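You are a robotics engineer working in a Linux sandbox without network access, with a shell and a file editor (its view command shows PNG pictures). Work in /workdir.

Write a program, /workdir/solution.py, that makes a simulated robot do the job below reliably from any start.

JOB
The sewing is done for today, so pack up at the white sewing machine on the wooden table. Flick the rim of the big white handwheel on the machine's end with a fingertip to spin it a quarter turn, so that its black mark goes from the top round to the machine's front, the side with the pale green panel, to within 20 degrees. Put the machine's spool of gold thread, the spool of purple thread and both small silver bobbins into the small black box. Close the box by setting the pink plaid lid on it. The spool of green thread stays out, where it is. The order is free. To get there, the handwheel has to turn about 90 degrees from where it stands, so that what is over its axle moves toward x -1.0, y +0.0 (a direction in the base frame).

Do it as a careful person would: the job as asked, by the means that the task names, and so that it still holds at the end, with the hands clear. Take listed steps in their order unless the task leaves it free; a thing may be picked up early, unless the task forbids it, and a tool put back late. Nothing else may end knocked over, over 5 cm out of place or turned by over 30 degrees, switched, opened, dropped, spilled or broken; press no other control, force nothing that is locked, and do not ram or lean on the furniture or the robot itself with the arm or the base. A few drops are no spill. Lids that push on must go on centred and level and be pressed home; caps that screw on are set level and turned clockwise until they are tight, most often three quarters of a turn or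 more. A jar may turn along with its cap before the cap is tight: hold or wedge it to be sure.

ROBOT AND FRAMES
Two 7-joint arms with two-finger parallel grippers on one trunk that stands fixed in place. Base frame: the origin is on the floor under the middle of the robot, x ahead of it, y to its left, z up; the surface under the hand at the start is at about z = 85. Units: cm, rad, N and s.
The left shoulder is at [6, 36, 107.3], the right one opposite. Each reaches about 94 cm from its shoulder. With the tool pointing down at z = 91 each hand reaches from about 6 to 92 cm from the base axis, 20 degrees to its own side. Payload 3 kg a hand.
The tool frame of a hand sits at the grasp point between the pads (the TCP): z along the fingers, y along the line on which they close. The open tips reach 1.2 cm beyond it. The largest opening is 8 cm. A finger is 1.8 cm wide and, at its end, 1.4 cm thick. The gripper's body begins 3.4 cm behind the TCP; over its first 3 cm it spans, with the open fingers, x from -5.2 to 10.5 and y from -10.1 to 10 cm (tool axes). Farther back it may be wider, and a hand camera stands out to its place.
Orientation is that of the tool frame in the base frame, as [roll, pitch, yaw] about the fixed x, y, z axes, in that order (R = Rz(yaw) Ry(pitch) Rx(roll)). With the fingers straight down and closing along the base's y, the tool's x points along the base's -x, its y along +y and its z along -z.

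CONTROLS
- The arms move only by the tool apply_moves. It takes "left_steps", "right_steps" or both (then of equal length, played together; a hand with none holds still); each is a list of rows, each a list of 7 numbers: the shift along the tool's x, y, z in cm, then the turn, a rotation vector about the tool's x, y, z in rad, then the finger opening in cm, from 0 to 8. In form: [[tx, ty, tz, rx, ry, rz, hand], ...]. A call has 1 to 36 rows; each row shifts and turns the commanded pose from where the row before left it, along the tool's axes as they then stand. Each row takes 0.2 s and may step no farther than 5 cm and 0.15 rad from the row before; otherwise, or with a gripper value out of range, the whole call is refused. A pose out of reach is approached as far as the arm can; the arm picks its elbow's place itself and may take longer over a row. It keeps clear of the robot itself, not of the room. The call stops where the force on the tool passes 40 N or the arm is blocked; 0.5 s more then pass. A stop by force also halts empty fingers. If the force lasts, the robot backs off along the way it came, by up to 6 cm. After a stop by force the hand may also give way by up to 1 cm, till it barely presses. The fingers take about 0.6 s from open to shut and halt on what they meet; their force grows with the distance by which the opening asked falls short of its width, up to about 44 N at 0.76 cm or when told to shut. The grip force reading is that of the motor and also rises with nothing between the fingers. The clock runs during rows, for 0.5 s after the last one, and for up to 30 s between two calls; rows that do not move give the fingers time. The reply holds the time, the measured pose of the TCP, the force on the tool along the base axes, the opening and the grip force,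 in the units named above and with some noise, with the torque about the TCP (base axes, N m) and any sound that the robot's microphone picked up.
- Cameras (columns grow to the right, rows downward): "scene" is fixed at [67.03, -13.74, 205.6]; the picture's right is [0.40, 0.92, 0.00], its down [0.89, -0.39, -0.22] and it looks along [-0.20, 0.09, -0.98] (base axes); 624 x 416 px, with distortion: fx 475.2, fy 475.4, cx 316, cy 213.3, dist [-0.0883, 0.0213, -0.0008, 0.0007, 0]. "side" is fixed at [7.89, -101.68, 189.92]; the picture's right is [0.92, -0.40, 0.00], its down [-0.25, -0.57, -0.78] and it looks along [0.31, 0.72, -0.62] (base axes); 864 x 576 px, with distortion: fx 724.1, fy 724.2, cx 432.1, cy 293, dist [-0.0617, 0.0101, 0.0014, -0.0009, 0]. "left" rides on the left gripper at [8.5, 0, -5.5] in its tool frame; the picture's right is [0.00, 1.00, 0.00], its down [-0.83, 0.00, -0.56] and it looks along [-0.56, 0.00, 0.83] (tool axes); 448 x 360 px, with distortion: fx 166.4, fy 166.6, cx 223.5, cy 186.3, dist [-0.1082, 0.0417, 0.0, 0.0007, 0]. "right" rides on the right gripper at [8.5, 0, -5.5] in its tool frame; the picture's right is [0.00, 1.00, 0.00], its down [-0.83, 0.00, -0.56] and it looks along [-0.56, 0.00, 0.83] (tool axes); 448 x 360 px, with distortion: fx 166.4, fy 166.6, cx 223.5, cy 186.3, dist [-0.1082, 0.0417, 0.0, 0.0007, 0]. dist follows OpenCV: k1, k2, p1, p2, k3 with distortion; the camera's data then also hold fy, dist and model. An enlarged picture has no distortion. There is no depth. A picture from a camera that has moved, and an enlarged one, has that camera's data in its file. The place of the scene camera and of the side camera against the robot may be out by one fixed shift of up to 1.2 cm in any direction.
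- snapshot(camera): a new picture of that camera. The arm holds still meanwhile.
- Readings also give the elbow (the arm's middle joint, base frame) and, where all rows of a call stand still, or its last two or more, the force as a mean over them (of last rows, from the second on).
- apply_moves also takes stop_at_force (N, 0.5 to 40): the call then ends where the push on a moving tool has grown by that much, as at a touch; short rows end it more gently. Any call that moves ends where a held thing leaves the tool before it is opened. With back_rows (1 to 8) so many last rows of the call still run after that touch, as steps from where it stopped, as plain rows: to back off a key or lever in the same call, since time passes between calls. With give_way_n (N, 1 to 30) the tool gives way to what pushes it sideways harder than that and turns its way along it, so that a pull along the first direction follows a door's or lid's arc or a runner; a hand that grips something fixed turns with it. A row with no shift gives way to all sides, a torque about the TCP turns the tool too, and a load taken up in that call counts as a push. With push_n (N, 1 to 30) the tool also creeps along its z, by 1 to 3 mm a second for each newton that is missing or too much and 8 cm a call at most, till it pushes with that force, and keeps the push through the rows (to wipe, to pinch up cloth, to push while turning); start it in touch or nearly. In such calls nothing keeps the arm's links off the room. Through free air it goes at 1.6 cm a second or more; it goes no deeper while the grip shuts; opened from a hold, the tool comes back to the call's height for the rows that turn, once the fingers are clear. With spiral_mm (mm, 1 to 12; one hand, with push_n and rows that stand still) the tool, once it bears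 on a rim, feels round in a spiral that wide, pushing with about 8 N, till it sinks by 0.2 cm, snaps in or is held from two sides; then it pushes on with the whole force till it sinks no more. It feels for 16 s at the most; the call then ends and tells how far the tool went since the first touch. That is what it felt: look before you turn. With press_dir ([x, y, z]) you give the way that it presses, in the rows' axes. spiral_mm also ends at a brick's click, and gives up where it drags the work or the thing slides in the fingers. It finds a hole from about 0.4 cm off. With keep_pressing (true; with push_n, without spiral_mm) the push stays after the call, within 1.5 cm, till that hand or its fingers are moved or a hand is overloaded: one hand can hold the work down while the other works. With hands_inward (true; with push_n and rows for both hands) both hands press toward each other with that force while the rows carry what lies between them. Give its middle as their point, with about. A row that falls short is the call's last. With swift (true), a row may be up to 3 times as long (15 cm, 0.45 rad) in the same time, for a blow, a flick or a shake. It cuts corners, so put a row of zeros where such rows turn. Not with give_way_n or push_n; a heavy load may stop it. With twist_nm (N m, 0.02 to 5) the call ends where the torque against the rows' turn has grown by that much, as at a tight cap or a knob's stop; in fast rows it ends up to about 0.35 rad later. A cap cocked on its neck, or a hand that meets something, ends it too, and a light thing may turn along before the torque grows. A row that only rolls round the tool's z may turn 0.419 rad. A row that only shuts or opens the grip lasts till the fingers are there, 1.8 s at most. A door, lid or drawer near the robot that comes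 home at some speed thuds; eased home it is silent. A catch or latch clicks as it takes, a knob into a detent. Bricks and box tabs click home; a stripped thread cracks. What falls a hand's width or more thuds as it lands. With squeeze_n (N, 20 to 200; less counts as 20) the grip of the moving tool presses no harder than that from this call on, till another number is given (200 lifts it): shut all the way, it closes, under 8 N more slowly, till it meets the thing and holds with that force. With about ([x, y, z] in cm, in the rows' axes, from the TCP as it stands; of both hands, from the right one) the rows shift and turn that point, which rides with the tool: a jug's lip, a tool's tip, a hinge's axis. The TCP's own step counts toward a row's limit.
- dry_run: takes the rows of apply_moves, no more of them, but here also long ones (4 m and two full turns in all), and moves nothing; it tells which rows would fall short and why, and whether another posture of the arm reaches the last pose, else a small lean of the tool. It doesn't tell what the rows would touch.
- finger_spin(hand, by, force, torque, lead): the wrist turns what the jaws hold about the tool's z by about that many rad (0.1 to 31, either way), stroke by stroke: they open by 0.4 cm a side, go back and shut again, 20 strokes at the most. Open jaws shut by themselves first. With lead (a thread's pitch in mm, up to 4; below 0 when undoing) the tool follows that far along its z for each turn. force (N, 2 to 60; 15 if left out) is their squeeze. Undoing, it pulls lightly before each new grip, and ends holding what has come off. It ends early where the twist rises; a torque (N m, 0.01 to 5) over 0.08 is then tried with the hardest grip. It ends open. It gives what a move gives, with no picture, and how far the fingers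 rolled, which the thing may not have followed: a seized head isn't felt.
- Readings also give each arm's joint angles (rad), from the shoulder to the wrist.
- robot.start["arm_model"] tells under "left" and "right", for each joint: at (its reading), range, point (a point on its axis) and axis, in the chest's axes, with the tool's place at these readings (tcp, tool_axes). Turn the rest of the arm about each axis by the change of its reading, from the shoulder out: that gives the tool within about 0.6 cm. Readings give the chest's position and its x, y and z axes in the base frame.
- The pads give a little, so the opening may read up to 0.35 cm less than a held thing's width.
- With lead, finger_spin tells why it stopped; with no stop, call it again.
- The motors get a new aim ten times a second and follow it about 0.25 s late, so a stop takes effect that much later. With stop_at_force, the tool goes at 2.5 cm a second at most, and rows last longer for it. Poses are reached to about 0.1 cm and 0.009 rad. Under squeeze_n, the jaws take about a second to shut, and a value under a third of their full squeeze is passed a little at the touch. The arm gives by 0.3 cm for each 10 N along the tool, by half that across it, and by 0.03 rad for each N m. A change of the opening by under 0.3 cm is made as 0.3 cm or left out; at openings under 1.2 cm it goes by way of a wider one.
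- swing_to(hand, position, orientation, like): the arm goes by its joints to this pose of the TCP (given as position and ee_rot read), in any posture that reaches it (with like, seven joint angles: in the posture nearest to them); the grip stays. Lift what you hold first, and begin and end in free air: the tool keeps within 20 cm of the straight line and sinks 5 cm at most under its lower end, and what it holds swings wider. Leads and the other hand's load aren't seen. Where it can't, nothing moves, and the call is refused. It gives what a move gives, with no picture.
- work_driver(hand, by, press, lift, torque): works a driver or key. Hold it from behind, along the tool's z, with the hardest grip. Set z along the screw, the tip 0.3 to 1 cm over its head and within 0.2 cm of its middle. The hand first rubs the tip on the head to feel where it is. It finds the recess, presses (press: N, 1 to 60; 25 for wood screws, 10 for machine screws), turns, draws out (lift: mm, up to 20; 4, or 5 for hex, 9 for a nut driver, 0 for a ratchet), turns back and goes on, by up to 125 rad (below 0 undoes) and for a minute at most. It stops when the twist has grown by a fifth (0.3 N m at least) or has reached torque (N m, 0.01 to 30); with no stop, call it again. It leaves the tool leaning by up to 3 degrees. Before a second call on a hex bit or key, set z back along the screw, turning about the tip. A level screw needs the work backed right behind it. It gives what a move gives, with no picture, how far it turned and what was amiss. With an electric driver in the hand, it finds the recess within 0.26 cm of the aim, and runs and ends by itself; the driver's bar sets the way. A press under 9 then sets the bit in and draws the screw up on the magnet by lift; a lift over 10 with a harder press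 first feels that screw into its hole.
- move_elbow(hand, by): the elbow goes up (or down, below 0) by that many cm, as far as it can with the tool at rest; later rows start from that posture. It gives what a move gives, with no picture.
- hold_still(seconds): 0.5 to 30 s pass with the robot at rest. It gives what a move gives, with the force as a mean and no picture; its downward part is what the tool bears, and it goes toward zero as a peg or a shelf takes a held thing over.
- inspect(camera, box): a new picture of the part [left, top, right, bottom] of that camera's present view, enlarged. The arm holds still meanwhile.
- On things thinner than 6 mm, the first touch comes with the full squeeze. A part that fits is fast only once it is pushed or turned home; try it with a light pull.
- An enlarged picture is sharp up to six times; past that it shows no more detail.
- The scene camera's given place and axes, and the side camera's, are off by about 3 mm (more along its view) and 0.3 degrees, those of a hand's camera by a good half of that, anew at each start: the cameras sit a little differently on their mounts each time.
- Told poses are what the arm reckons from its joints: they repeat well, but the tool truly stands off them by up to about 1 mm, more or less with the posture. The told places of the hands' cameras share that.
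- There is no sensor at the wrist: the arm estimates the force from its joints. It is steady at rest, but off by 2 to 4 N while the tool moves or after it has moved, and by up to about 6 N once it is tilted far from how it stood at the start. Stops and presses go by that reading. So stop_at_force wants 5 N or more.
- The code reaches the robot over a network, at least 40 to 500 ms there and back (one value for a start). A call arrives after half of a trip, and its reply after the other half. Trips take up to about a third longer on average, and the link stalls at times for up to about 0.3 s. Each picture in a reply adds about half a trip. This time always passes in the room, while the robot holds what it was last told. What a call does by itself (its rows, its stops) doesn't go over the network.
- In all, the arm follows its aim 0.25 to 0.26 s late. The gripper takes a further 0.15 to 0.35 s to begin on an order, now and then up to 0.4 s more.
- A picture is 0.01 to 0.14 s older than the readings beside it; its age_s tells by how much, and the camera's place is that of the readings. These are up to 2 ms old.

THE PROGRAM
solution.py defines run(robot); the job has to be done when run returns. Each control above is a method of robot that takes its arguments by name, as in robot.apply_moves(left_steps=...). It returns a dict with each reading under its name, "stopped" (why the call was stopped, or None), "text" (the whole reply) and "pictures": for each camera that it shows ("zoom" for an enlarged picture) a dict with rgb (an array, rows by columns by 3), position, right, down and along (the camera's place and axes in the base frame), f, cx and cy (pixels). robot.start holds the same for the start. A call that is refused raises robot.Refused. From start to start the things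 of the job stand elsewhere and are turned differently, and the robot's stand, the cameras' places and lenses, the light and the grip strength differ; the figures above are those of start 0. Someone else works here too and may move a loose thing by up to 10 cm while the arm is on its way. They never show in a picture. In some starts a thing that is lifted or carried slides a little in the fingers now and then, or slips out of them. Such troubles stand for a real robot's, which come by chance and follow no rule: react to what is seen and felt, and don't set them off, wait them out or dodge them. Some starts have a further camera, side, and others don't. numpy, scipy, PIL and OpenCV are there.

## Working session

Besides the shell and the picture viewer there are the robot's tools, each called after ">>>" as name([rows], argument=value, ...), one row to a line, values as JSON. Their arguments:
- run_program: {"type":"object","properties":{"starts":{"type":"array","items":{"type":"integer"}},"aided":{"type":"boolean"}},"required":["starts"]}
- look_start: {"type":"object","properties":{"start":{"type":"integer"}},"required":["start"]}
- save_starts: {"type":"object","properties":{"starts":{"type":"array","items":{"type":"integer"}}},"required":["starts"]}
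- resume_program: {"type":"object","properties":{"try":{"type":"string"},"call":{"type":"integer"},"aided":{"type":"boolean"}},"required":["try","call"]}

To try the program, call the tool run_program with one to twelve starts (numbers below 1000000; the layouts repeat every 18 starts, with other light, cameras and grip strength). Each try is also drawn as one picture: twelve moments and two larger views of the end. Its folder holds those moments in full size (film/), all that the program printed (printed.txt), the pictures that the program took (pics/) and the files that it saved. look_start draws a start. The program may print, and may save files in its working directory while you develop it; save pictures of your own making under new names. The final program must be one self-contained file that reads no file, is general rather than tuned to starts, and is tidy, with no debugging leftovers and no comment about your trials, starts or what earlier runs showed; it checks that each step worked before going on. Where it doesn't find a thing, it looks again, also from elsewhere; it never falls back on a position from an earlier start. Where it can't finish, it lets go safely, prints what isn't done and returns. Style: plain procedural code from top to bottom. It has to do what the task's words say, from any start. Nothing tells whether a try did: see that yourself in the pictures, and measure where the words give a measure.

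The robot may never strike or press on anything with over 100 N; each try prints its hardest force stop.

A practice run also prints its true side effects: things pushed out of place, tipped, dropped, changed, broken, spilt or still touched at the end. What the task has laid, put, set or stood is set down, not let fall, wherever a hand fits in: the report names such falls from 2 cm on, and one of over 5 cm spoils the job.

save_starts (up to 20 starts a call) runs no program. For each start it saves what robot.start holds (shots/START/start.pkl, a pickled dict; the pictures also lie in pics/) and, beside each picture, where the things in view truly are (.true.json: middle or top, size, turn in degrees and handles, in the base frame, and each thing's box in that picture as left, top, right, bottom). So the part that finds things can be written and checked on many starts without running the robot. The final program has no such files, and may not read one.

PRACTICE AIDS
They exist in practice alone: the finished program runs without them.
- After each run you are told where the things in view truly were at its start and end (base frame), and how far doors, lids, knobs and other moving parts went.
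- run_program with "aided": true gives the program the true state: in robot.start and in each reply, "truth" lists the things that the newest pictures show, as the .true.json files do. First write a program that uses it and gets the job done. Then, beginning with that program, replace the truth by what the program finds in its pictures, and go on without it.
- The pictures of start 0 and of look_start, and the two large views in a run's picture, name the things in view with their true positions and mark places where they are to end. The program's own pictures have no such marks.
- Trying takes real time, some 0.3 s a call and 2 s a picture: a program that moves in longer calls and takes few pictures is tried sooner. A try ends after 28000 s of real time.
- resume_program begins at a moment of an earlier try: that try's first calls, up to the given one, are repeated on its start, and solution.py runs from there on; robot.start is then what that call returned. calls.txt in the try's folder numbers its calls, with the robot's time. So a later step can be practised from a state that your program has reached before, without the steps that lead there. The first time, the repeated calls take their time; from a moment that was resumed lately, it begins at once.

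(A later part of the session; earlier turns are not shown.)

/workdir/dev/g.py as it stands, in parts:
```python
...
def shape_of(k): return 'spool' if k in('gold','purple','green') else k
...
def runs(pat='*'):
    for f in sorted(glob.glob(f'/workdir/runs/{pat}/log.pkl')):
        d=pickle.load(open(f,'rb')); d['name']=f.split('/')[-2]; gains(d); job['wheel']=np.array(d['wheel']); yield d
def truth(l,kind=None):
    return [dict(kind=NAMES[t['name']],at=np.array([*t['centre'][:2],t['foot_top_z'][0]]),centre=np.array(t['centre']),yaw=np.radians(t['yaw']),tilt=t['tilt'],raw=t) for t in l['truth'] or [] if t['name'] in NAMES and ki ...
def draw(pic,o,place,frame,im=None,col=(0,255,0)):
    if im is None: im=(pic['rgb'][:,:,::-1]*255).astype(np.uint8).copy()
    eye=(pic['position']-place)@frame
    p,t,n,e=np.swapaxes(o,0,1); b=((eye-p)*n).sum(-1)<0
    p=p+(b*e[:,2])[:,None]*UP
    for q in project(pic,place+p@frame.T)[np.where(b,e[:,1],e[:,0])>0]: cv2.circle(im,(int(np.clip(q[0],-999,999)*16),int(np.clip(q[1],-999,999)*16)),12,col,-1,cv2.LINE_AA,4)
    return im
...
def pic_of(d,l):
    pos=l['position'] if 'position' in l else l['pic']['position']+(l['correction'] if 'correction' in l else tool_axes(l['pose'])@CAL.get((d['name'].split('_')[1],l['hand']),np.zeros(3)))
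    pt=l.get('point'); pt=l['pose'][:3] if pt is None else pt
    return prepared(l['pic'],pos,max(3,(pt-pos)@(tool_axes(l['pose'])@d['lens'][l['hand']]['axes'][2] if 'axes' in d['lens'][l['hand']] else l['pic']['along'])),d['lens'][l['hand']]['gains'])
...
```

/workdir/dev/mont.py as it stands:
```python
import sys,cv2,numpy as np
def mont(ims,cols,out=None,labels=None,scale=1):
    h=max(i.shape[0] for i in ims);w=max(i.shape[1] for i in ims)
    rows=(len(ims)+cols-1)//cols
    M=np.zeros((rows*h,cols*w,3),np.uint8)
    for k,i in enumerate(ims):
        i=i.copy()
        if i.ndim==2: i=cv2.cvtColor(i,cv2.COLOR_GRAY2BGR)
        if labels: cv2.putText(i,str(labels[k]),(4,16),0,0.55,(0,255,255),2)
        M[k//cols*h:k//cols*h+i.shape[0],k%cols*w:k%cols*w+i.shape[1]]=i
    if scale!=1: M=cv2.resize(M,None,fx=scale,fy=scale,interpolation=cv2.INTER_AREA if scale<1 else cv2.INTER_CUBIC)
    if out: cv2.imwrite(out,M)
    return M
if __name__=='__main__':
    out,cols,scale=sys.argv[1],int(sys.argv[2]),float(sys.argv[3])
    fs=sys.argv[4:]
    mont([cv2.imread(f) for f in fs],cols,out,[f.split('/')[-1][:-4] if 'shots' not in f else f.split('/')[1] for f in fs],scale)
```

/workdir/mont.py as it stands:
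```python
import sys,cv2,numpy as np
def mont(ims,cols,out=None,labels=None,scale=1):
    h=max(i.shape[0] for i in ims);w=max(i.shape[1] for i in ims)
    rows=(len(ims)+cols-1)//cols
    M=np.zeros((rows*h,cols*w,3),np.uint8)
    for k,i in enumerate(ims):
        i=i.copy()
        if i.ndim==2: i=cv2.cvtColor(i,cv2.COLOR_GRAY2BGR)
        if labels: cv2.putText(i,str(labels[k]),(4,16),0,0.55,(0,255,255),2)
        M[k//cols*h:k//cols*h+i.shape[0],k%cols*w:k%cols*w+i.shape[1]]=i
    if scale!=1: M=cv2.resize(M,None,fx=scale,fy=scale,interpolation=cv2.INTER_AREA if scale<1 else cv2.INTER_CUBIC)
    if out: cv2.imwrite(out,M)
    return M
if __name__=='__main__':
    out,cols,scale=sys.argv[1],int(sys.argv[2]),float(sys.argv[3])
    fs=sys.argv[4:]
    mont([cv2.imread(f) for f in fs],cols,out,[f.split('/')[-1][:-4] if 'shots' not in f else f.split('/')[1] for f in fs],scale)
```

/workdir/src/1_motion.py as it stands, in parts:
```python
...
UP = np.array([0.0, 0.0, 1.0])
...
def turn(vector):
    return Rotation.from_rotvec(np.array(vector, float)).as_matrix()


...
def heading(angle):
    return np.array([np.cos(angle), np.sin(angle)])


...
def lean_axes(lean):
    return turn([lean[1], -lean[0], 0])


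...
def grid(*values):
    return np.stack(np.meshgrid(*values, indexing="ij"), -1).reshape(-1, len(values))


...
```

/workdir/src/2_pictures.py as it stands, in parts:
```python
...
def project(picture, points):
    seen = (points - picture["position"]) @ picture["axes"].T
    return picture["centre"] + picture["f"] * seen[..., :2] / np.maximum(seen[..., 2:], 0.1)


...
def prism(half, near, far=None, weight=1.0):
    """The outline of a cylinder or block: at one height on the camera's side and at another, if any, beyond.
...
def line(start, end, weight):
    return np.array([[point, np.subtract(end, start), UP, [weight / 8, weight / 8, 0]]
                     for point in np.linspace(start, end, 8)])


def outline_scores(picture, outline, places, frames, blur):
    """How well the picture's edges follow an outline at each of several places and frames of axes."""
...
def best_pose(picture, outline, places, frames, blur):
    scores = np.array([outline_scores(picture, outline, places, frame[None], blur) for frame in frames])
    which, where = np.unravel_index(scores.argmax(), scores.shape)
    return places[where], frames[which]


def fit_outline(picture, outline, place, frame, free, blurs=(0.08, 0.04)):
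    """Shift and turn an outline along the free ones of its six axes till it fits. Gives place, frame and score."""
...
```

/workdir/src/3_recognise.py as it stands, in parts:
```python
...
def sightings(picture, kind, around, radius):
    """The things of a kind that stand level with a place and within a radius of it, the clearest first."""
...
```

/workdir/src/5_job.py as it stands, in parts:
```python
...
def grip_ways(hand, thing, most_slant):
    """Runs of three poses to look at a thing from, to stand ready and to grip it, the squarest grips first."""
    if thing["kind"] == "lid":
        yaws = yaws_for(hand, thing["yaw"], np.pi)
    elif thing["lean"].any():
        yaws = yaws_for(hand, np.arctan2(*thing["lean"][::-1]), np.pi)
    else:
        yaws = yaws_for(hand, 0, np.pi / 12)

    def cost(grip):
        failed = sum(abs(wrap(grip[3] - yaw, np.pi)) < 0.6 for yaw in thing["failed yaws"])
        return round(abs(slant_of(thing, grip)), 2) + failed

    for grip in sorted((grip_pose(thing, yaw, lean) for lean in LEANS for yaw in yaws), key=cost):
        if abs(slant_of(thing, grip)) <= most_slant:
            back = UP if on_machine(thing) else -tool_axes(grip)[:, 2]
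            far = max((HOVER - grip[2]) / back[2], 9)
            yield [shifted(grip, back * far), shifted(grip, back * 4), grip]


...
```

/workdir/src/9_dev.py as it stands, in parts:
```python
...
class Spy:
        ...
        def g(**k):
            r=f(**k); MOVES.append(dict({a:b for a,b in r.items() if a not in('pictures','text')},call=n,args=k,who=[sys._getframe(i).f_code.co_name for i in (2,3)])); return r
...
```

>>> run_program(starts=[37,40,45,47], aided=true)

```text
start 37: the program ran to its end; ended at 419 s after 264 calls; force stops 0; side effects: none; picture: runs/024_start37/film.png
truly, at the start (base frame, cm): handwheel middle [74.0, 1.9, 109.0], turned to -0.0 degrees (shut 0.0, open 360.0); bobbin middle [47.9, 10.9, 85.6], turned 25.0 degrees; black pin box middle [41.5, -4.0, 87.6], turned 100.0 degrees; bobbin middle [59.1, 23.9, 85.6], turned -102.0 degrees; gold topstitching thread middle [76.5, 10.0, 116.6], turned -90.0 degrees; thread spool middle [51.7, -36.9, 87.1], turned -115.0 degrees; plaid box lid middle [49.5, 21.6, 86.2], turned -59.0 degrees; stitch dial middle [63.5, 11.7, 107.2], turned to -40.0 degrees (shut -40.0, open 40.0); presser foot lever middle [67.0, 29.9, 103.2], turned to 0.0 degrees (shut 0.0, open 45.0)
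truly, at the end (base frame, cm): handwheel middle [74.0, 1.9, 109.0], turned to 0.0 degrees (shut 0.0, open 360.0); bobbin middle [28.8, 12.2, 85.6], turned 138.0 degrees; black pin box middle [41.5, -4.0, 87.6], turned 100.0 degrees; bobbin middle [39.1, 19.3, 85.6], turned -37.0 degrees; gold topstitching thread middle [35.9, 14.8, 86.3], turned -133.0 degrees; thread spool middle [43.1, -12.3, 86.3], turned -103.0 degrees; plaid box lid middle [50.4, 21.4, 86.2], turned -23.0 degrees; thread spool middle [40.0, -30.0, 87.1], turned -90.0 degrees; linen square middle [70.3, -17.3, 86.7], its own corners [[55.5, -2.8, 86.7], [55.1, -29.0, 87.4], [83.4, -30.5, 86.7], [84.1, -4.4, 87.1]], 100% lying open; felt pressing board middle [70.0, -17.0, 85.8], turned -90.0 degrees; stitch dial middle [63.5, 11.7, 107.2], turned to -40.0 degrees (shut -40.0, open 40.0)
truly, parts that move: handwheel turns from 0 (shut) to 360 (open) degrees: -0 at the start, -0 to -0 on the way, 0 at the end; stitch dial turns from -40 (shut) to 40 (open) degrees: -40 at the start, -40 to -40 on the way, -40 at the end; presser foot lever turns from 0 (shut) to 45 (open) degrees: 0 at the start, 0 to 0 on the way, 0 at the end; sewing machine power key slides from 0 (shut) to 2 (open) mm: -0 at the start, -0 to -0 on the way, -0 at the end; iron heat dial turns from 0 (shut) to 270 (open) degrees: 0 at the start, 0 to 0 on the way, 0 at the end; presser foot slides from 0 (shut) to 10 (open) mm: 0 at the start, 0 to 0 on the way, 0 at the end; feed dog slides from 0 (shut) to 5 (open) mm: 0 at the start, 0 to 0 on the way, 0 at the end
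   calib left [ 8.42  0.12 -5.45] 0.66
   calib right [ 8.63  0.2  -5.41] 0.67
   SEARCH t 15.7 #12 gold(77,10|0.36) box(42,-4|0.57) lid(50,21|0.48) purple(52,-37|0.72) green(40,-30|0.67) bobbin(48,10|0.64) bobbin(59,24|0.53)
   DROPPED bobbin at [39.7  5.3 94.1 -0.6 -0.6  0.4]
   now [28.8 12.2 85.6] 180
   gripped yaw 0.0 slant 0.20 l bobbin rel [-0.  -0.   0.9] tilt 1 w 1.93 at [58.9 23.9 86.5] t 70.3 
   set aside l bobbin rel [0.1 0.  1. ] tilt 0 w 1.93 at [42.9 15.  86.6] t 78.0 stopped in row 5 (left hand): the force on the tool changed 
   DROPPED bobbin at [40.4  8.4 94.3  0.8 -0.7 -0.8]
   now [41.5  9.7 85.6] 180
   DROPPED spool at [ 46.  -13.   95.5  -0.2  -1.1   0.2]
   now [ 43.1 -12.3  86.3] 90
   gripped yaw -0.8 slant 0.42 l spool rel [0.7 0.1 1.5] tilt 0 w 2.48 at [ 76.4  10.  118.2] t 164.2 
   set aside l spool rel [0.7 0.  1.4] tilt 0 w 2.48 at [49.4  9.  88.8] t 173.5 
   DROPPED spool at [35.8 14.9 95.1 -0.7 -0.6  0.5]
   now [35.9 14.8 86.3] 90
   lid width 6.62
   DROPPED lid at [51.2 21.  93.9 -0.4 -0.3  0.1]
   now [50.4 21.4 86.2] 0
   SEARCH t 237.1 #40 box(42,-4|0.58) lid(50,21|0.56) green(40,-30|0.65) bobbin(42,9|0.65) bobbin(29,12|0.58)
   SEARCH t 280.4 #48 box(42,-4|0.61) lid(50,21|0.47) green(40,-30|0.65) bobbin(42,10|0.60) bobbin(29,12|0.50)
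   SEARCH t 317.1 #56 box(42,-4|0.55) lid(50,21|0.46) green(40,-30|0.68) bobbin(42,9|0.67) bobbin(29,12|0.55)
   bobbin [28.8 12.2 85.6] 180
   bobbin [41.5  9.7 85.6] 180
   gold topstitching thread [35.9 14.8 86.3] 90
   thread spool [ 43.1 -12.3  86.3] 90
   plaid box lid [50.4 21.4 86.2] 0
   thread spool [ 40.  -30.   87.1] 0
Not done: the handwheel's quarter turn; both bobbins into the box; the gold and the purple spool into the box; the lid onto the box.
t 418.6 []

start 40: the program ran to its end; ended at 488 s after 255 calls; force stops 0; side effects: thread purple is still touched; pin box lid was dropped, not set down; picture: runs/024_start40/film.png
truly, at the start (base frame, cm): handwheel middle [69.0, 1.9, 109.0], turned to -0.0 degrees (shut 0.0, open 360.0); bobbin middle [55.5, 8.6, 85.6], turned 166.0 degrees; black pin box middle [23.8, -8.8, 87.6], turned -152.0 degrees; bobbin middle [31.3, 24.9, 85.6], turned 1.0 degrees; gold topstitching thread middle [71.5, 10.0, 116.6], turned -90.0 degrees; thread spool middle [31.7, -19.3, 87.1], turned -65.0 degrees; plaid box lid middle [25.1, 6.0, 86.2], turned -4.0 degrees
truly, at the end (base frame, cm): handwheel middle [69.0, 1.9, 109.0], turned to -0.0 degrees (shut 0.0, open 360.0); bobbin middle [20.2, 35.0, 85.6], turned 116.0 degrees; black pin box middle [23.8, -8.8, 87.6], turned -152.0 degrees; bobbin middle [36.2, 3.3, 85.6], turned 18.0 degrees; gold topstitching thread middle [38.9, -13.9, 86.3], turned -127.0 degrees; thread spool middle [13.0, -22.9, 75.3], turned 149.0 degrees; plaid box lid middle [35.3, 15.1, 86.2], turned -60.0 degrees; thread spool middle [35.0, -30.0, 87.1], turned -90.0 degrees; stitch dial middle [58.5, 11.7, 107.2], turned to -40.0 degrees (shut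 -40.0, open 40.0); felt pressing board middle [65.0, -17.0, 85.8], turned -90.0 degrees; linen square middle [65.3, -17.3, 86.7], its own corners [[50.5, -2.8, 86.7], [50.1, -29.0, 87.4], [78.4, -30.5, 86.7], [79.1, -4.4, 87.1]], 100% lying open; sewing machine power key middle [59.3, 14.5, 92.5], slid to -0.0 (shut 0.0, open 0.2)
truly, parts that move: handwheel turns from 0 (shut) to 360 (open) degrees: -0 at the start, -0 to -0 on the way, -0 at the end; stitch dial turns from -40 (shut) to 40 (open) degrees: -40 at the start, -40 to -40 on the way, -40 at the end; presser foot lever turns from 0 (shut) to 45 (open) degrees: 0 at the start, 0 to 0 on the way, 0 at the end; start and stop key slides from 0 (shut) to 2 (open) mm: -0 at the start, -0 to -0 on the way, -0 at the end; sewing machine power key slides from 0 (shut) to 2 (open) mm: -0 at the start, -0 to -0 on the way, -0 at the end; iron heat dial turns from 0 (shut) to 270 (open) degrees: 0 at the start, 0 to 0 on the way, 0 at the end
   calib left [ 8.68  0.07 -5.75] 0.62
   calib right [ 8.49  0.05 -5.44] 0.65
   SEARCH t 21.8 #12 gold(71,10|0.37) box(24,-9|0.50) lid(25,6|0.52) green(35,-30|0.64) spool(32,-19|0.65) bobbin(55,8|0.61) bobbin(31,25|0.46)
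   elbow 3.2 -> 6.5 
   elbow 4.2 -> 7.4 
   elbow 2.7 -> 6.2 
   elbow 4.8 -> 10.5 
   gripped yaw -3.1 slant 0.30 l bobbin rel [-0.   0.1  1.1] tilt 1 w 1.92 at [31.6 24.9 86.6] t 72.3 
   set aside l bobbin rel [-0.1 -0.   1.1] tilt 1 w 1.92 at [40.1 15.  86.6] t 81.3 
   DROPPED bobbin at [33.8  2.6 95.  -2.8  1.   0.3]
   now [36.2  3.3 85.6] 0
   gripped yaw 0.0 slant 0.42 l bobbin rel [0.1 0.  1.2] tilt 1 w 1.94 at [55.1  8.7 86.7] t 137.2 
   set aside l bobbin rel [ 0.2 -0.   1.4] tilt 1 w 1.91 at [43.4 15.  86.9] t 147.7 stopped in row 6 (left hand): the force on the tool changed 
   DROPPED bobbin at [30.2 20.8 95.5 -1.  -0.4  0.6]
   now [20.2 35.  85.6] 0
   gripped yaw -1.0 slant 0.20 l spool rel [ 0.2 -0.   1.8] tilt 0 w 2.54 at [ 71.5  10.1 118.4] t 198.8 
   set aside l spool rel [ 0.2 -0.   1.8] tilt 0 w 2.54 at [44.1  9.1 88.9] t 210.7 stopped in row 6 (left hand): the force on the tool changed 
   DROPPED spool at [ 38.2 -13.4  93.3  -0.6  -0.5   0.4]
   now [ 38.9 -13.9  86.3] 90
   seen purple lean [0. 0.] [ 31.6 -19.4  85. ] -> [ 31.7 -19.2  85. ] score 0.61 err 0.09 t 244.4 #27
   set aside l spool rel [-0.1 -0.   1.9] tilt 0 w 2.54 at [34.1 -6.  89.1] t 263.0 
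   DROPPED spool at [45.2 -0.3 94.2 -0.8 -0.5  0.5]
   now [ 38.9 -13.9  86.3] 90
   DROPPED lid at [35.8 14.3 95.8 -1.1 -0.1  0.3]
   now [35.3 15.1 86.2] 0
   SEARCH t 342.3 #44 box(24,-9|0.40) lid(35,15|0.50) green(35,-30|0.61) bobbin(36,3|0.58) bobbin(20,35|0.51)
   SEARCH t 386.2 #52 box(24,-9|0.59) lid(35,15|0.48) green(35,-30|0.63) bobbin(20,35|0.62) bobbin(36,3|0.57)
   SEARCH t 433.5 #60 box(24,-9|0.51) lid(35,15|0.49) green(35,-30|0.64) bobbin(20,35|0.60) bobbin(36,3|0.55)
   bobbin [20.2 35.  85.6] 0
   bobbin [36.2  3.3 85.6] 0
   gold topstitching thread [ 38.9 -13.9  86.3] 90
   thread spool [ 13.  -22.9  75.3] 90
   plaid box lid [35.3 15.1 86.2] 0
   thread spool [ 35.  -30.   87.1] 0
Not done: the handwheel's quarter turn; both bobbins into the box; the gold and the purple spool into the box; the lid onto the box.
t 488.0 []

start 45: the program ran to its end; ended at 431 s after 228 calls; force stops 0; side effects: pin box lid was dropped, not set down; picture: runs/024_start45/film.png
truly, at the start (base frame, cm): handwheel middle [84.0, 6.9, 109.0], turned to -0.0 degrees (shut 0.0, open 360.0); bobbin middle [52.9, 7.2, 85.6], turned -1.0 degrees; black pin box middle [48.1, -3.0, 87.6], turned 139.0 degrees; bobbin middle [60.1, 16.5, 85.6], turned -166.0 degrees; gold topstitching thread middle [86.5, 15.0, 116.6], turned -90.0 degrees; thread spool middle [47.5, -11.8, 87.1], turned 150.0 degrees; plaid box lid middle [44.7, 17.0, 86.2], turned 50.0 degrees
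truly, at the end (base frame, cm): handwheel middle [84.0, 6.9, 109.0], turned to 0.0 degrees (shut 0.0, open 360.0); bobbin middle [52.0, -7.4, 85.6], turned -53.0 degrees; black pin box middle [48.1, -3.0, 87.6], turned 139.0 degrees; bobbin middle [57.1, -5.7, 85.6], turned 26.0 degrees; gold topstitching thread middle [60.3, 4.1, 86.3], turned -95.0 degrees; thread spool middle [64.4, -17.4, 87.9], turned 124.0 degrees; plaid box lid middle [51.1, 16.8, 86.2], turned 55.0 degrees; linen square middle [80.3, -12.3, 86.7], its own corners [[65.5, 2.2, 86.7], [65.1, -24.0, 87.4], [93.4, -25.5, 86.7], [94.1, 0.6, 87.1]], 100% lying open; felt pressing board middle [80.0, -12.0, 85.8], turned -90.0 degrees; thread spool middle [50.0, -25.0, 87.1], turned -90.0 degrees; stitch dial middle [73.5, 16.7, 107.2], turned to -40.0 degrees (shut -40.0, open 40.0); sewing machine middle [82.9, 27.4, 102.2], turned -90.0 degrees
truly, parts that move: handwheel turns from 0 (shut) to 360 (open) degrees: -0 at the start, -0 to -0 on the way, 0 at the end; stitch dial turns from -40 (shut) to 40 (open) degrees: -40 at the start, -40 to -40 on the way, -40 at the end; presser foot lever turns from 0 (shut) to 45 (open) degrees: 0 at the start, 0 to 0 on the way, 0 at the end; iron heat dial turns from 0 (shut) to 270 (open) degrees: 0 at the start, 0 to 0 on the way, 0 at the end
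   calib left [ 8.32  0.06 -5.58] 0.62
   calib right [ 8.53 -0.17 -5.71] 0.62
   SEARCH t 17.8 #12 gold(87,15|0.31) box(48,-3|0.62) lid(45,17|0.50) purple(47,-12|0.67) green(50,-25|0.64) bobbin(60,16|0.56) bobbin(53,7|0.51)
   DROPPED bobbin at [57.8 -6.6 95.2 -3.1  1.1  0.1]
   now [52.  -7.4 85.6] 0
   DROPPED bobbin at [62.6 -8.6 94.2 -2.2  0.3  0.5]
   now [57.1 -5.7 85.6] 180
   DROPPED spool at [ 63.1 -18.7  94.3   0.6  -0.7  -0.5]
   now [ 64.4 -17.4  87.9] 89
   gripped yaw -3.1 slant -0.70 l spool rel [-0.9 -0.   1. ] tilt 0 w 2.56 at [ 86.5  15.  118. ] t 156.6 
   set aside l spool rel [-0.7  0.1  1.1] tilt 7 w 2.56 at [59.7  9.  88.5] t 166.4 stopped in row 6 (left hand): the force on the tool changed 
   DROPPED spool at [60.4  4.3 94.  -3.3  0.8 -0.1]
   now [60.3  4.1 86.3] 90
   DROPPED lid at [50.5 16.1 94.8 -2.2  0.2  0.2]
   now [51.1 16.8 86.2] 0
   SEARCH t 235.8 #38 box(48,-3|0.54) lid(51,17|0.59) green(50,-25|0.64) bobbin(57,-6|0.52) bobbin(52,-7|0.49)
   SEARCH t 277.9 #46 box(48,-3|0.56) lid(51,17|0.53) green(50,-25|0.61) bobbin(57,-6|0.55) bobbin(65,-19|0.36 ERR 1.6)
   SEARCH t 321.4 #54 box(48,-3|0.60) lid(51,17|0.51) green(50,-25|0.64) bobbin(57,-6|0.57) bobbin(52,-8|0.43)
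   bobbin [52.  -7.4 85.6] 0
   bobbin [57.1 -5.7 85.6] 180
   gold topstitching thread [60.3  4.1 86.3] 90
   thread spool [ 64.4 -17.4  87.9] 89
   TRAVEL FAILED right [ 60.2 -25.3  99.    4.2   0.4   0.6] True
   TRAVEL FAILED right [ 60.2 -25.3  99.    4.2   0.4   0.6] True
   plaid box lid [51.1 16.8 86.2] 0
   thread spool [ 50.  -25.   87.1] 0
Not done: the handwheel's quarter turn; both bobbins into the box; the gold and the purple spool into the box; the lid onto the box.
t 430.5 []

start 47: the program ran to its end; ended at 668 s after 335 calls; force stops 0; side effects: pin box lid was dropped, not set down; picture: runs/024_start47/film.png
truly, at the start (base frame, cm): handwheel middle [74.0, 6.9, 109.0], turned to -0.0 degrees (shut 0.0, open 360.0); bobbin middle [36.0, 24.0, 85.6], turned 38.0 degrees; black pin box middle [40.3, -8.8, 87.6], turned -72.0 degrees; bobbin middle [40.6, 23.4, 85.6], turned 105.0 degrees; gold topstitching thread middle [76.5, 15.0, 116.6], turned -90.0 degrees; thread spool middle [31.9, -19.8, 87.1], turned -143.0 degrees; plaid box lid middle [27.2, 2.1, 86.2], turned 9.0 degrees; stitch dial middle [63.5, 16.7, 107.2], turned to -40.0 degrees (shut -40.0, open 40.0)
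truly, at the end (base frame, cm): handwheel middle [74.0, 6.9, 109.0], turned to 0.0 degrees (shut 0.0, open 360.0); bobbin middle [16.3, -3.5, 5.2], turned -89.0 degrees; black pin box middle [40.3, -8.8, 87.6], turned -72.0 degrees; bobbin middle [41.0, 0.9, 85.6], turned 77.0 degrees; gold topstitching thread middle [51.8, -2.1, 87.3], turned -109.0 degrees; thread spool middle [31.5, -20.1, 86.3], turned -42.0 degrees; plaid box lid middle [39.9, 12.0, 86.2], turned 47.0 degrees; thread spool middle [40.0, -25.0, 87.1], turned -90.0 degrees; linen square middle [70.3, -12.3, 86.7], its own corners [[55.5, 2.2, 86.7], [55.1, -24.0, 87.4], [83.4, -25.5, 86.7], [84.1, 0.6, 87.1]], 100% lying open; felt pressing board middle [70.0, -12.0, 85.8], turned -90.0 degrees; stitch dial middle [63.5, 16.7, 107.2], turned to -40.0 degrees (shut -40.0, open 40.0)
truly, parts that move: handwheel turns from 0 (shut) to 360 (open) degrees: -0 at the start, -0 to -0 on the way, 0 at the end; stitch dial turns from -40 (shut) to 40 (open) degrees: -40 at the start, -40 to -40 on the way, -40 at the end; presser foot lever turns from 0 (shut) to 45 (open) degrees: 0 at the start, 0 to 0 on the way, 0 at the end; presser foot slides from 0 (shut) to 10 (open) mm: 0 at the start, 0 to 0 on the way, 0 at the end; sewing machine power key slides from 0 (shut) to 2 (open) mm: -0 at the start, -0 to -0 on the way, -0 at the end; iron heat dial turns from 0 (shut) to 270 (open) degrees: 0 at the start, 0 to 0 on the way, 0 at the end; start and stop key slides from 0 (shut) to 2 (open) mm: -0 at the start, -0 to -0 on the way, -0 at the end
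 [31.9 19.2 86.7] t 60.9 
   set aside l bobbin rel [-0.  -0.   1.1] tilt 1 w 1.94 at [39.4 15.  86.7] t 68.2 
solution.py:841: RuntimeWarning: invalid value encountered in arccos
  lowest = pose[2] - half_height(kind, np.arccos(axis[2]))
   no way to reach bobbin [39.14752964 15.         85.        ]
   DROPPED bobbin at [41.1  0.8 93.6 -3.2  1.2 -0.1]
   now [41.   0.9 85.6] 0
   SEARCH t 141.9 #28 gold(77,15|0.38) box(40,-9|0.61) lid(27,2|0.49) purple(32,-20|0.69) green(40,-25|0.70) bobbin(41,1|0.59) bobbin(39,15|0.40)
   DROPPED bobbin at [ 41.  -18.9  94.6  -0.1  -0.7   0.1]
   now [41.   0.9 85.6] 0
   MOVE FAILED left 206.2 [-0.  0. -0.] [ 33.5 -18.   98.1   0.    0.    0. ] elbow [-1.4, 12.89, 129.2] : the held thing left the tool; the commanded pose i
   TRAVEL FAILED left [ 33.5 -18.   98.1   0.    0.    0. ] False
   gripped yaw -0.8 slant 0.30 l spool rel [ 0.4 -0.   1.7] tilt 0 w 2.47 at [ 76.4  15.1 118.3] t 240.2 
   set aside l spool rel [0.5 0.  1.7] tilt 0 w 2.47 at [49.4 15.  88.9] t 251.2 stopped in row 6 (left hand): the force on the tool changed 
   DROPPED spool at [53.4 -2.6 95.3 -0.3 -0.9  0.3]
   now [51.8 -2.1 87.3] 53
   SEARCH t 302.5 #46 box(40,-9|0.63) lid(27,2|0.52) green(40,-25|0.66) bobbin(41,1|0.52)
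   SEARCH t 354.9 #57 box(40,-9|0.60) lid(27,2|0.55) green(40,-25|0.66) bobbin(41,1|0.55)
   SEARCH t 411.4 #68 box(40,-9|0.61) lid(27,2|0.48) green(40,-25|0.68) bobbin(41,1|0.61)
   DROPPED lid at [40.5 12.5 94.6  0.8 -0.2 -0.2]
   now [39.9 12.  86.2] 0
   SEARCH t 494.5 #83 box(40,-9|0.64) lid(40,12|0.48) green(40,-25|0.66) bobbin(41,1|0.52)
   SEARCH t 537.6 #91 box(40,-9|0.60) lid(40,12|0.55) green(40,-25|0.66) bobbin(41,1|0.56)
   SEARCH t 573.6 #99 box(40,-9|0.60) lid(40,12|0.50) green(40,-25|0.68) bobbin(41,1|0.60)
   bobbin [16.3 -3.5  5.2] 0
   bobbin [41.   0.9 85.6] 0
   gold topstitching thread [51.8 -2.1 87.3] 53
   thread spool [ 31.5 -20.1  86.3] 90
   MOVE FAILED left 634.5 [ 0.8 -0.1  0.1] [ 21.2 -20.1  99.   -3.1   0.7   0. ] elbow [-11.4, 19.29, 129.3] 
   TRAVEL FAILED left [ 21.2 -20.1  99.   -3.1   0.7   0. ] False
   MOVE FAILED left 650.0 [-0.1 -0.   5.9] [ 21.2 -20.1  99.   -3.1   0.7   0. ] elbow [-11.61, 21.61, 130.71] 
   TRAVEL FAILED left [ 21.2 -20.1  99.   -3.1   0.7   0. ] False
   plaid box lid [39.9 12.  86.2] 0
   thread spool [ 40.  -25.   87.1] 0
Not done: the handwheel's quarter turn; both bobbins into the box; the gold and the purple spool into the box; the lid onto the box.
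t 668.2 []
```

```bash
cd /workdir && sed -i 's/half_height(kind, np.arccos(axis\[2\]))/half_height(kind, np.linalg.norm(thing["lean"]))/; s/elif thing\["lean"\].any():/elif np.linalg.norm(thing["lean"]) > SQUARE:/' src/5_job.py && cat > dev/t.py <<'EOF'
exec(open('/workdir/dev/g.py').read())
ims=[];lab=[]
for d in runs('024*'):
    for i,l in enumerate(d['log']):
        if l['tag']=='close_look': ims.append(l['pic']['rgb'][:,:,::-1].copy()); lab.append(d['name'][9:]+' %d'%i)
print(len(ims)); mont(ims[:30],6,'v/a.png',lab,0.7)
EOF
python dev/t.py
```

```text
40
```

View /workdir/v/a.png

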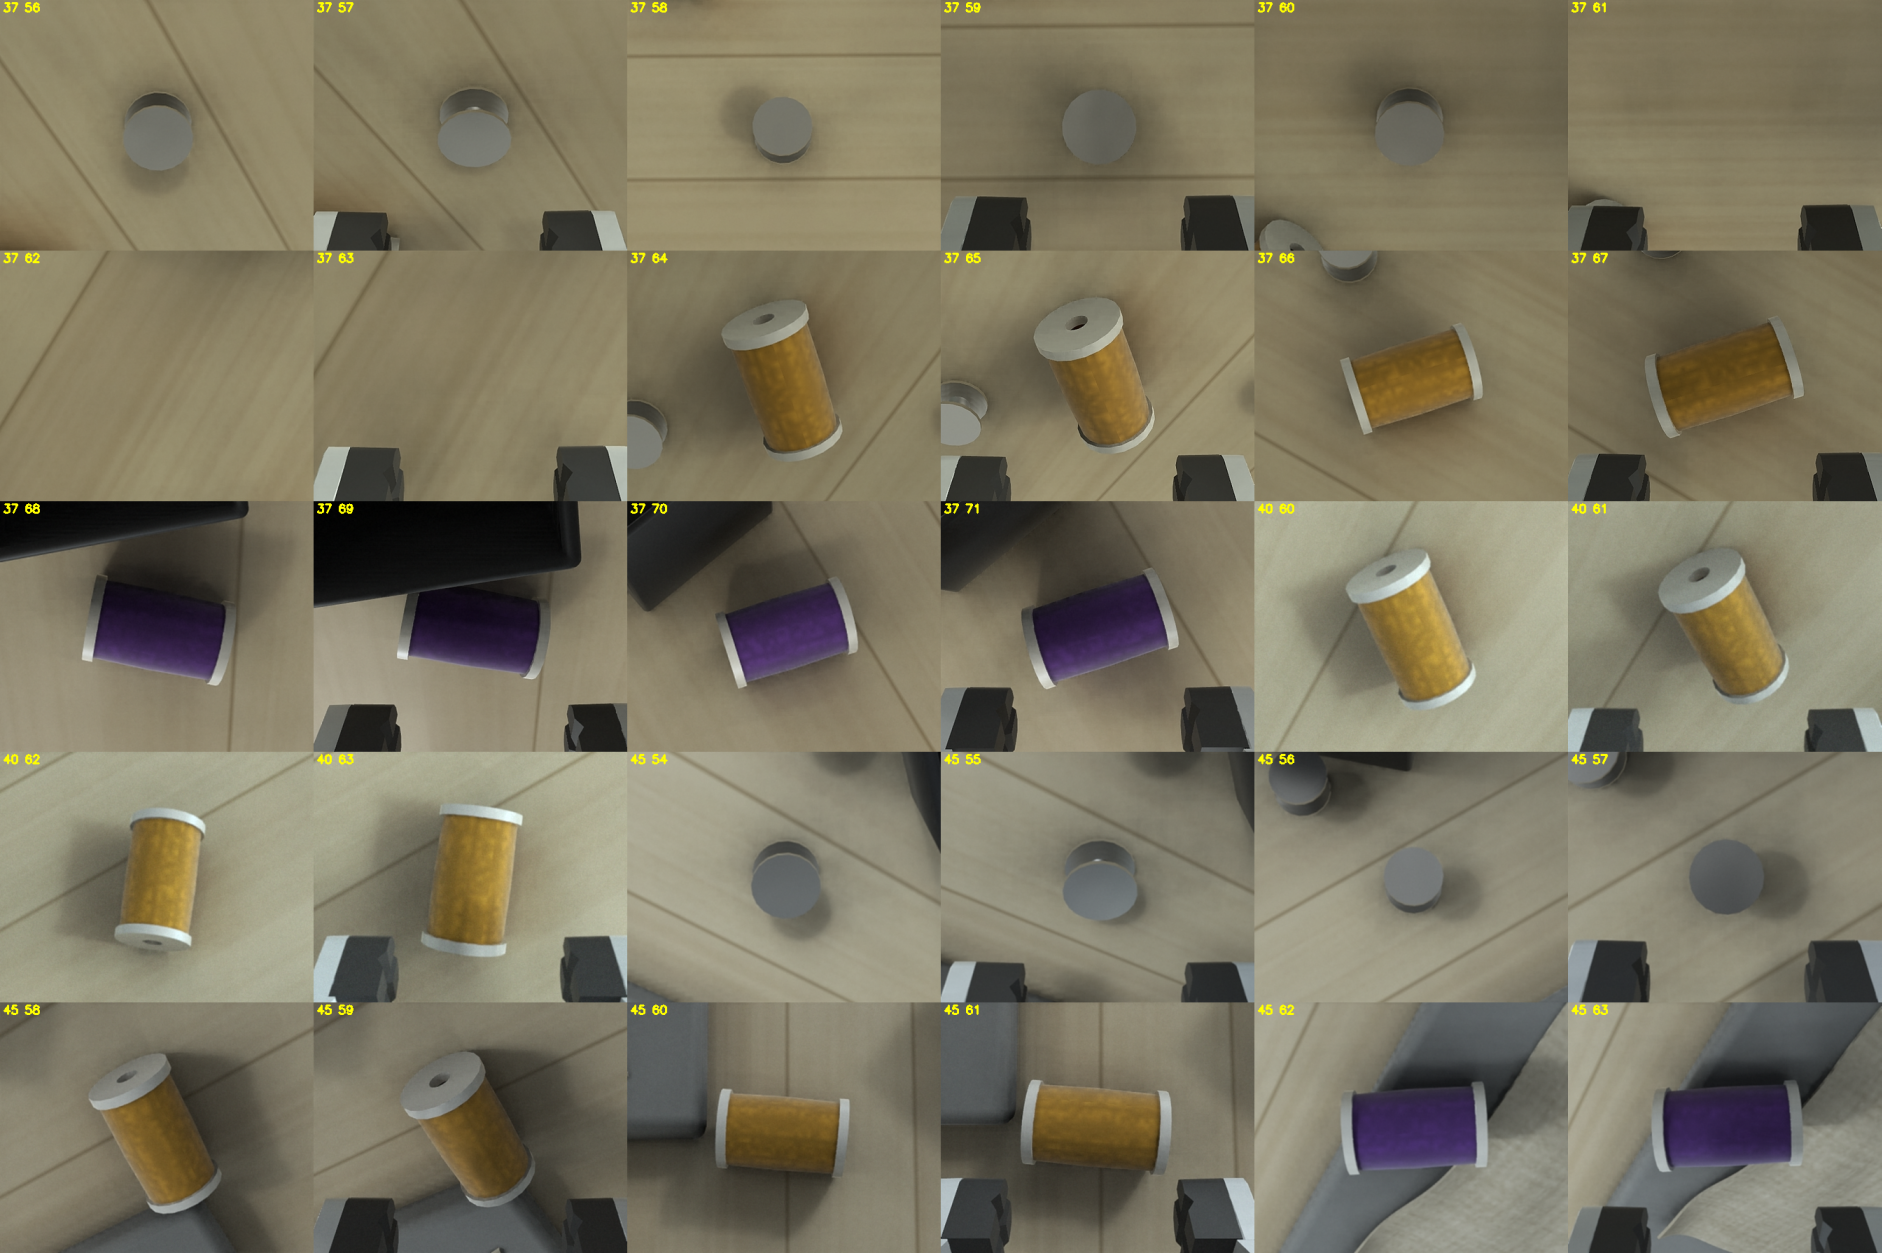

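```bash
cd /workdir && cat > dev/proto.py <<'EOF'
def sides(radius, half_length, weight):
    """The two straight edges of a cylinder that is seen from the side of its x axis."""
    return np.vstack([line([0, y, -half_length], [0, y, half_length], weight / 2) for y in (-radius, radius)])


FALLEN_OUTLINES = {
    "lid": prism((4.75, 3.35), -1.2, 1.15),
    "spool": np.vstack([prism(1.3, 2.1, 2.1, 0.35), prism(1.3, 1.87, None, 0.2), prism(1.3, -1.87, None, 0.25),
                        prism(1.3, -2.1, None, 0.25), sides(1.18, 1.6, 0.3)]),
    "bobbin": np.vstack([prism(0.975, 0.55, 0.6, 0.7), prism(0.975, -0.6, None, 0.6)])}


def facing(axis, view):
    """Axes with z along the axis and x as nearly along the view as can be."""
    side = np.cross(axis, view) + 1e-9
    side /= np.linalg.norm(side)
    return np.c_[np.cross(side, axis), side, axis]


def fallen_sighting(picture, kind, middle):
    """The best fit of a thing in any attitude and at any height, with its middle seen near a point."""
    outline, step = FALLEN_OUTLINES[kind], 0.4 if kind == "lid" else 0.2
    view = (picture["position"] - middle) / np.linalg.norm(picture["position"] - middle)
    toward = facing(view, [1, 0, 0])
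    leans = grid(*[np.arange(-1.6, 1.61, 0.2)] * 2)
    if kind == "lid":
        frames = [lean_axes(lean) @ turn(UP * yaw) for lean in leans if np.hypot(*lean) < 0.65
                  for yaw in np.arange(30) * np.pi / 30]
    else:
        frames = [facing(toward @ lean_axes(lean)[:, 2], view) for lean in leans if np.hypot(*lean) < 1.61]
    places = middle + grid(*[np.arange(-5, 6) * step] * 2, [0]) @ toward.T
    free = range(6 if kind == "lid" else 5)
    place, frame = best_pose(picture, outline[::2], places, frames, 0.7 * step)
    for blur in (0.7 * step, 0.08, 0.04):
        ray = np.linspace(-0.15, 0.15, 31)[:, None] * (picture["position"] - place)
        place, frame, score = fit_outline(picture, outline, *best_pose(picture, outline, place + ray, [frame], blur), free, [blur])
    last.update(place=place,frame=frame)
    return place, frame, score
last={}
EOF
cat > dev/e_fall.py <<'EOF'
exec(open('/workdir/dev/g.py').read()); exec(open('/workdir/dev/proto.py').read())
ims=[];lab=[];rng=np.random.default_rng(0)
for d in runs(sys.argv[1]):
    for i,l in enumerate(d['log']):
        if l['tag'] not in('close_look','look_again'): continue
        T=[t for t in truth(l) if np.linalg.norm(t['centre']-l['point'])<2.2 and t['kind']!='box' and t['centre'][2]<100]
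        if not T: continue
        t=T[0]; k=shape_of(t['kind']); odd=3<t['tilt']<177 or t['at'][2]>85.3
        if odd!=(sys.argv[2]=='odd'): continue
        pic=pic_of(d,l); t0=time.time()
        guess=t['centre']+np.r_[rng.uniform(-.5,.5,2),0]
        p,F,s=fallen_sighting(pic,k,guess); tilt=np.degrees(np.arccos(abs(F[2,2]))); tt=min(t['tilt'],180-t['tilt'])
        S=sightings(pic,k,np.r_[guess[:2],85],2)
        view=pic['position']-p; e=p-t['centre']; dep=e@view/np.linalg.norm(view)
        print(d['name'],i,k,'tilt %.0f/%.0f'%(tilt,tt),'depth %.2f side %.2f'%(dep,np.sqrt(max(e@e-dep**2,0))),'score %.2f'%s,'standing',[round(x['score'],2) for x in S[:1]],'%.1fs'%(time.time()-t0))
        if abs(tilt-tt)>10 or np.linalg.norm(e)>0.6: ims.append(draw(pic,FALLEN_OUTLINES[k],p,F)); lab.append(d['name'][9:]+' %d'%i)
if ims: mont(ims[:12],4,'v/a.png',lab)
EOF
python dev/e_fall.py '02[34]*' odd
```

```text
023_start1 43 bobbin tilt 70/54 depth -0.62 side 0.21 score 0.38 standing [] 2.0s
023_start1 44 bobbin tilt 69/54 depth 0.66 side 0.26 score 0.31 standing [] 1.5s
023_start1 73 spool tilt 4/0 depth 0.23 side 0.19 score 0.40 standing [np.float64(0.59)] 3.3s
023_start1 76 spool tilt 7/0 depth 0.36 side 0.24 score 0.39 standing [np.float64(0.62)] 3.3s
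023_start1 80 spool tilt 18/0 depth 0.88 side 0.64 score 0.40 standing [np.float64(0.62)] 3.0s
023_start1 89 bobbin tilt 69/54 depth -0.56 side 0.25 score 0.38 standing [] 1.0s
023_start1 90 bobbin tilt 69/54 depth 0.67 side 0.34 score 0.31 standing [] 0.8s
023_start1 99 bobbin tilt 70/54 depth -2.53 side 0.35 score 0.42 standing [] 1.0s
023_start1 100 bobbin tilt 69/54 depth 0.55 side 0.33 score 0.31 standing [] 0.8s
023_start1 117 bobbin tilt 29/54 depth -0.06 side 0.28 score 0.37 standing [np.float64(0.38)] 1.0s
023_start1 118 bobbin tilt 40/54 depth 0.00 side 0.13 score 0.48 standing [np.float64(0.38)] 1.7s
023_start1 119 bobbin tilt 81/54 depth 0.44 side 1.60 score 0.17 standing [] 1.9s
023_start1 120 bobbin tilt 26/54 depth -3.00 side 0.68 score 0.28 standing [] 1.4s
023_start1 129 bobbin tilt 70/54 depth -0.51 side 0.21 score 0.39 standing [] 1.4s
023_start1 130 bobbin tilt 70/54 depth 0.63 side 0.32 score 0.32 standing [] 1.4s
023_start1 147 bobbin tilt 30/54 depth -0.18 side 0.30 score 0.36 standing [np.float64(0.37)] 1.3s
023_start1 148 bobbin tilt 43/54 depth 0.03 side 0.09 score 0.51 standing [np.float64(0.39)] 1.1s
023_start1 149 spool tilt 17/0 depth 0.90 side 0.62 score 0.41 standing [np.float64(0.59)] 2.3s
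023_start1 153 spool tilt 10/0 depth 0.09 side 0.36 score 0.41 standing [np.float64(0.61)] 2.3s
023_start11 73 spool tilt 4/0 depth 0.15 side 0.12 score 0.43 standing [np.float64(0.62)] 2.2s
023_start11 80 spool tilt 5/0 depth 0.27 side 0.19 score 0.39 standing [np.float64(0.61)] 2.2s
023_start11 84 spool tilt 6/0 depth 0.52 side 0.22 score 0.42 standing [np.float64(0.61)] 2.9s
023_start11 88 spool tilt 15/0 depth 0.80 side 0.50 score 0.43 standing [np.float64(0.61)] 2.9s
023_start12 39 spool tilt 9/0 depth 0.50 side 0.37 score 0.40 standing [np.float64(0.68)] 3.0s
023_start12 65 spool tilt 17/0 depth 0.90 side 0.53 score 0.38 standing [np.float64(0.57)] 3.0s
023_start12 69 spool tilt 15/0 depth 0.79 side 0.51 score 0.41 standing [np.float64(0.69)] 3.1s
023_start12 73 spool tilt 18/0 depth 0.79 side 0.62 score 0.43 standing [np.float64(0.64)] 3.0s
023_start13 42 spool tilt 17/0 depth 0.76 side 0.70 score 0.42 standing [np.float64(0.67)] 3.1s
023_start13 45 spool tilt 11/0 depth 0.33 side 0.49 score 0.40 standing [np.float64(0.67)] 3.2s
023_start13 49 spool tilt 16/0 depth 0.79 side 0.70 score 0.40 standing [np.float64(0.66)] 2.8s
023_start13 53 spool tilt 12/0 depth 0.67 side 0.53 score 0.44 standing [np.float64(0.73)] 1.9s
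023_start15 51 spool tilt 18/0 depth 0.83 side 0.54 score 0.45 standing [np.float64(0.66)] 2.0s
023_start15 60 spool tilt 18/0 depth 0.86 side 0.51 score 0.43 standing [np.float64(0.64)] 2.2s
023_start15 64 spool tilt 14/0 depth 0.79 side 0.56 score 0.41 standing [np.float64(0.65)] 2.3s
023_start15 68 spool tilt 18/0 depth 0.55 side 0.72 score 0.41 standing [np.float64(0.73)] 2.5s
023_start16 58 spool tilt 9/0 depth 0.57 side 0.30 score 0.41 standing [np.float64(0.64)] 2.3s
023_start16 61 spool tilt 9/0 depth 0.48 side 0.31 score 0.41 standing [np.float64(0.63)] 2.5s
023_start16 65 spool tilt 13/0 depth 0.41 side 0.49 score 0.43 standing [np.float64(0.63)] 1.9s
023_start16 69 spool tilt 24/0 depth 0.69 side 0.81 score 0.47 standing [np.float64(0.71)] 1.9s
023_start22 43 spool tilt 13/0 depth 0.22 side 0.45 score 0.43 standing [np.float64(0.7)] 2.5s
023_start22 50 spool tilt 15/0 depth 0.49 side 0.51 score 0.41 standing [np.float64(0.69)] 2.3s
023_start22 54 spool tilt 17/0 depth 0.46 side 0.65 score 0.44 standing [np.float64(0.69)] 2.1s
023_start5 44 spool tilt 19/0 depth 0.75 side 0.69 score 0.44 standing [np.float64(0.69)] 2.2s
023_start5 47 spool tilt 16/0 depth 0.72 side 0.59 score 0.42 standing [np.float64(0.69)] 2.3s
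023_start5 51 spool tilt 18/0 depth 0.84 side 0.60 score 0.44 standing [np.float64(0.69)] 1.9s
023_start5 55 spool tilt 22/0 depth 0.69 side 0.78 score 0.47 standing [np.float64(0.78)] 1.9s
023_start8 51 spool tilt 7/0 depth 0.14 side 0.17 score 0.43 standing [np.float64(0.68)] 1.9s
023_start8 54 spool tilt 23/0 depth 0.69 side 0.73 score 0.45 standing [np.float64(0.7)] 1.7s
023_start8 58 spool tilt 23/0 depth 0.70 side 0.73 score 0.46 standing [np.float64(0.71)] 1.7s
023_start8 62 spool tilt 17/0 depth 1.01 side 0.59 score 0.45 standing [np.float64(0.68)] 1.8s
024_start37 64 spool tilt 80/90 depth -0.50 side 0.10 score 0.41 standing [] 2.9s
024_start37 65 spool tilt 83/90 depth -0.14 side 0.06 score 0.47 standing [] 3.2s
024_start37 66 spool tilt 82/90 depth -3.72 side 0.06 score 0.37 standing [] 3.0s
024_start37 67 spool tilt 84/90 depth -1.97 side 0.10 score 0.37 standing [] 3.1s
024_start37 68 spool tilt 82/90 depth -3.17 side 0.11 score 0.35 standing [] 2.6s
024_start37 69 spool tilt 76/90 depth -1.17 side 0.37 score 0.27 standing [] 1.9s
024_start37 70 spool tilt 89/90 depth -1.82 side 0.20 score 0.44 standing [] 1.9s
024_start37 71 spool tilt 81/90 depth -0.81 side 0.25 score 0.36 standing [] 2.7s
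024_start40 60 spool tilt 82/90 depth -0.21 side 0.06 score 0.47 standing [] 2.4s
024_start40 61 spool tilt 82/90 depth -0.17 side 0.07 score 0.47 standing [] 2.7s
024_start40 62 spool tilt 79/90 depth -0.22 side 0.02 score 0.38 standing [] 2.4s
024_start40 63 spool tilt 82/90 depth -0.87 side 0.24 score 0.37 standing [] 2.2s
024_start45 58 spool tilt 78/90 depth -0.52 side 0.06 score 0.40 standing [] 2.4s
024_start45 59 spool tilt 82/90 depth -0.22 side 0.08 score 0.43 standing [] 2.1s
024_start45 60 spool tilt 84/90 depth -3.65 side 0.12 score 0.38 standing [] 2.4s
024_start45 61 spool tilt 80/90 depth -0.69 side 0.32 score 0.36 standing [] 2.2s
024_start45 62 spool tilt 86/89 depth -2.89 side 0.10 score 0.44 standing [] 2.2s
024_start45 63 spool tilt 83/89 depth -0.69 side 0.26 score 0.42 standing [] 2.9s
024_start45 64 spool tilt 86/89 depth -3.60 side 0.09 score 0.46 standing [] 2.4s
024_start45 65 spool tilt 79/89 depth -0.84 side 0.29 score 0.39 standing [] 2.4s
024_start47 99 spool tilt 45/53 depth -0.44 side 0.08 score 0.50 standing [] 2.3s
024_start47 100 spool tilt 52/53 depth -0.16 side 0.01 score 0.52 standing [] 2.5s
024_start47 101 spool tilt 43/53 depth -0.99 side 0.11 score 0.42 standing [] 2.3s
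024_start47 102 spool tilt 45/53 depth -0.13 side 0.10 score 0.53 standing [] 2.4s
024_start47 103 spool tilt 87/90 depth -3.28 side 0.06 score 0.43 standing [] 2.2s
024_start47 104 spool tilt 86/90 depth -2.25 side 0.09 score 0.42 standing [] 2.3s
024_start47 105 spool tilt 82/90 depth -4.17 side 0.14 score 0.44 standing [] 2.4s
024_start47 106 spool tilt 86/90 depth -1.98 side 0.08 score 0.43 standing [] 3.5s
```

```bash
cd /workdir && cat > dev/t.py <<'EOF'
exec(open('/workdir/dev/g.py').read()); exec(open('/workdir/dev/proto.py').read())
ims=[]
for name,idx in (('024_start37',(65,67)),('024_start45',(61,63)),('024_start47',(100,104))):
  for d in runs(name):
    for i in idx:
        l=d['log'][i]; t=[t for t in truth(l,'spool') if np.linalg.norm(t['centre']-l['point'])<2.2][0]; pic=pic_of(d,l)
        view=pic['position']-t['centre']; view/=np.linalg.norm(view); tl=np.radians(t['tilt'])
        fr=[]
        for a in np.arange(0,6.28,0.02):
            ax=np.r_[np.sin(tl)*heading(a),np.cos(tl)]; fr.append(facing(ax*np.sign(ax@view),view))
        o=FALLEN_OUTLINES['spool']
        p,F=best_pose(pic,o,t['centre']+grid(*[np.arange(-.2,.21,.05)]*2,[0]),fr,0.04)
        print(i,outline_scores(pic,o,p[None],F[None],0.04),p-t['centre'])
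        im=draw(pic,o,p,F); c=project(pic,p).astype(int); ims.append(cv2.resize(im[max(c[1]-130,0):c[1]+130,c[0]-130:c[0]+130],None,fx=2.2,fy=2.2,interpolation=cv2.INTER_CUBIC))
mont(ims,3,'v/a.png')
EOF
python dev/t.py
```

```text
65 [0.45] [-0.05  0.05  0.  ]
67 [0.37] [-0.05  0.05  0.  ]
61 [0.42] [ 0.05 -0.05  0.  ]
63 [0.42] [0.   0.05 0.  ]
100 [0.48] [0. 0. 0.]
104 [0.4] [0.05 0.   0.  ]
```

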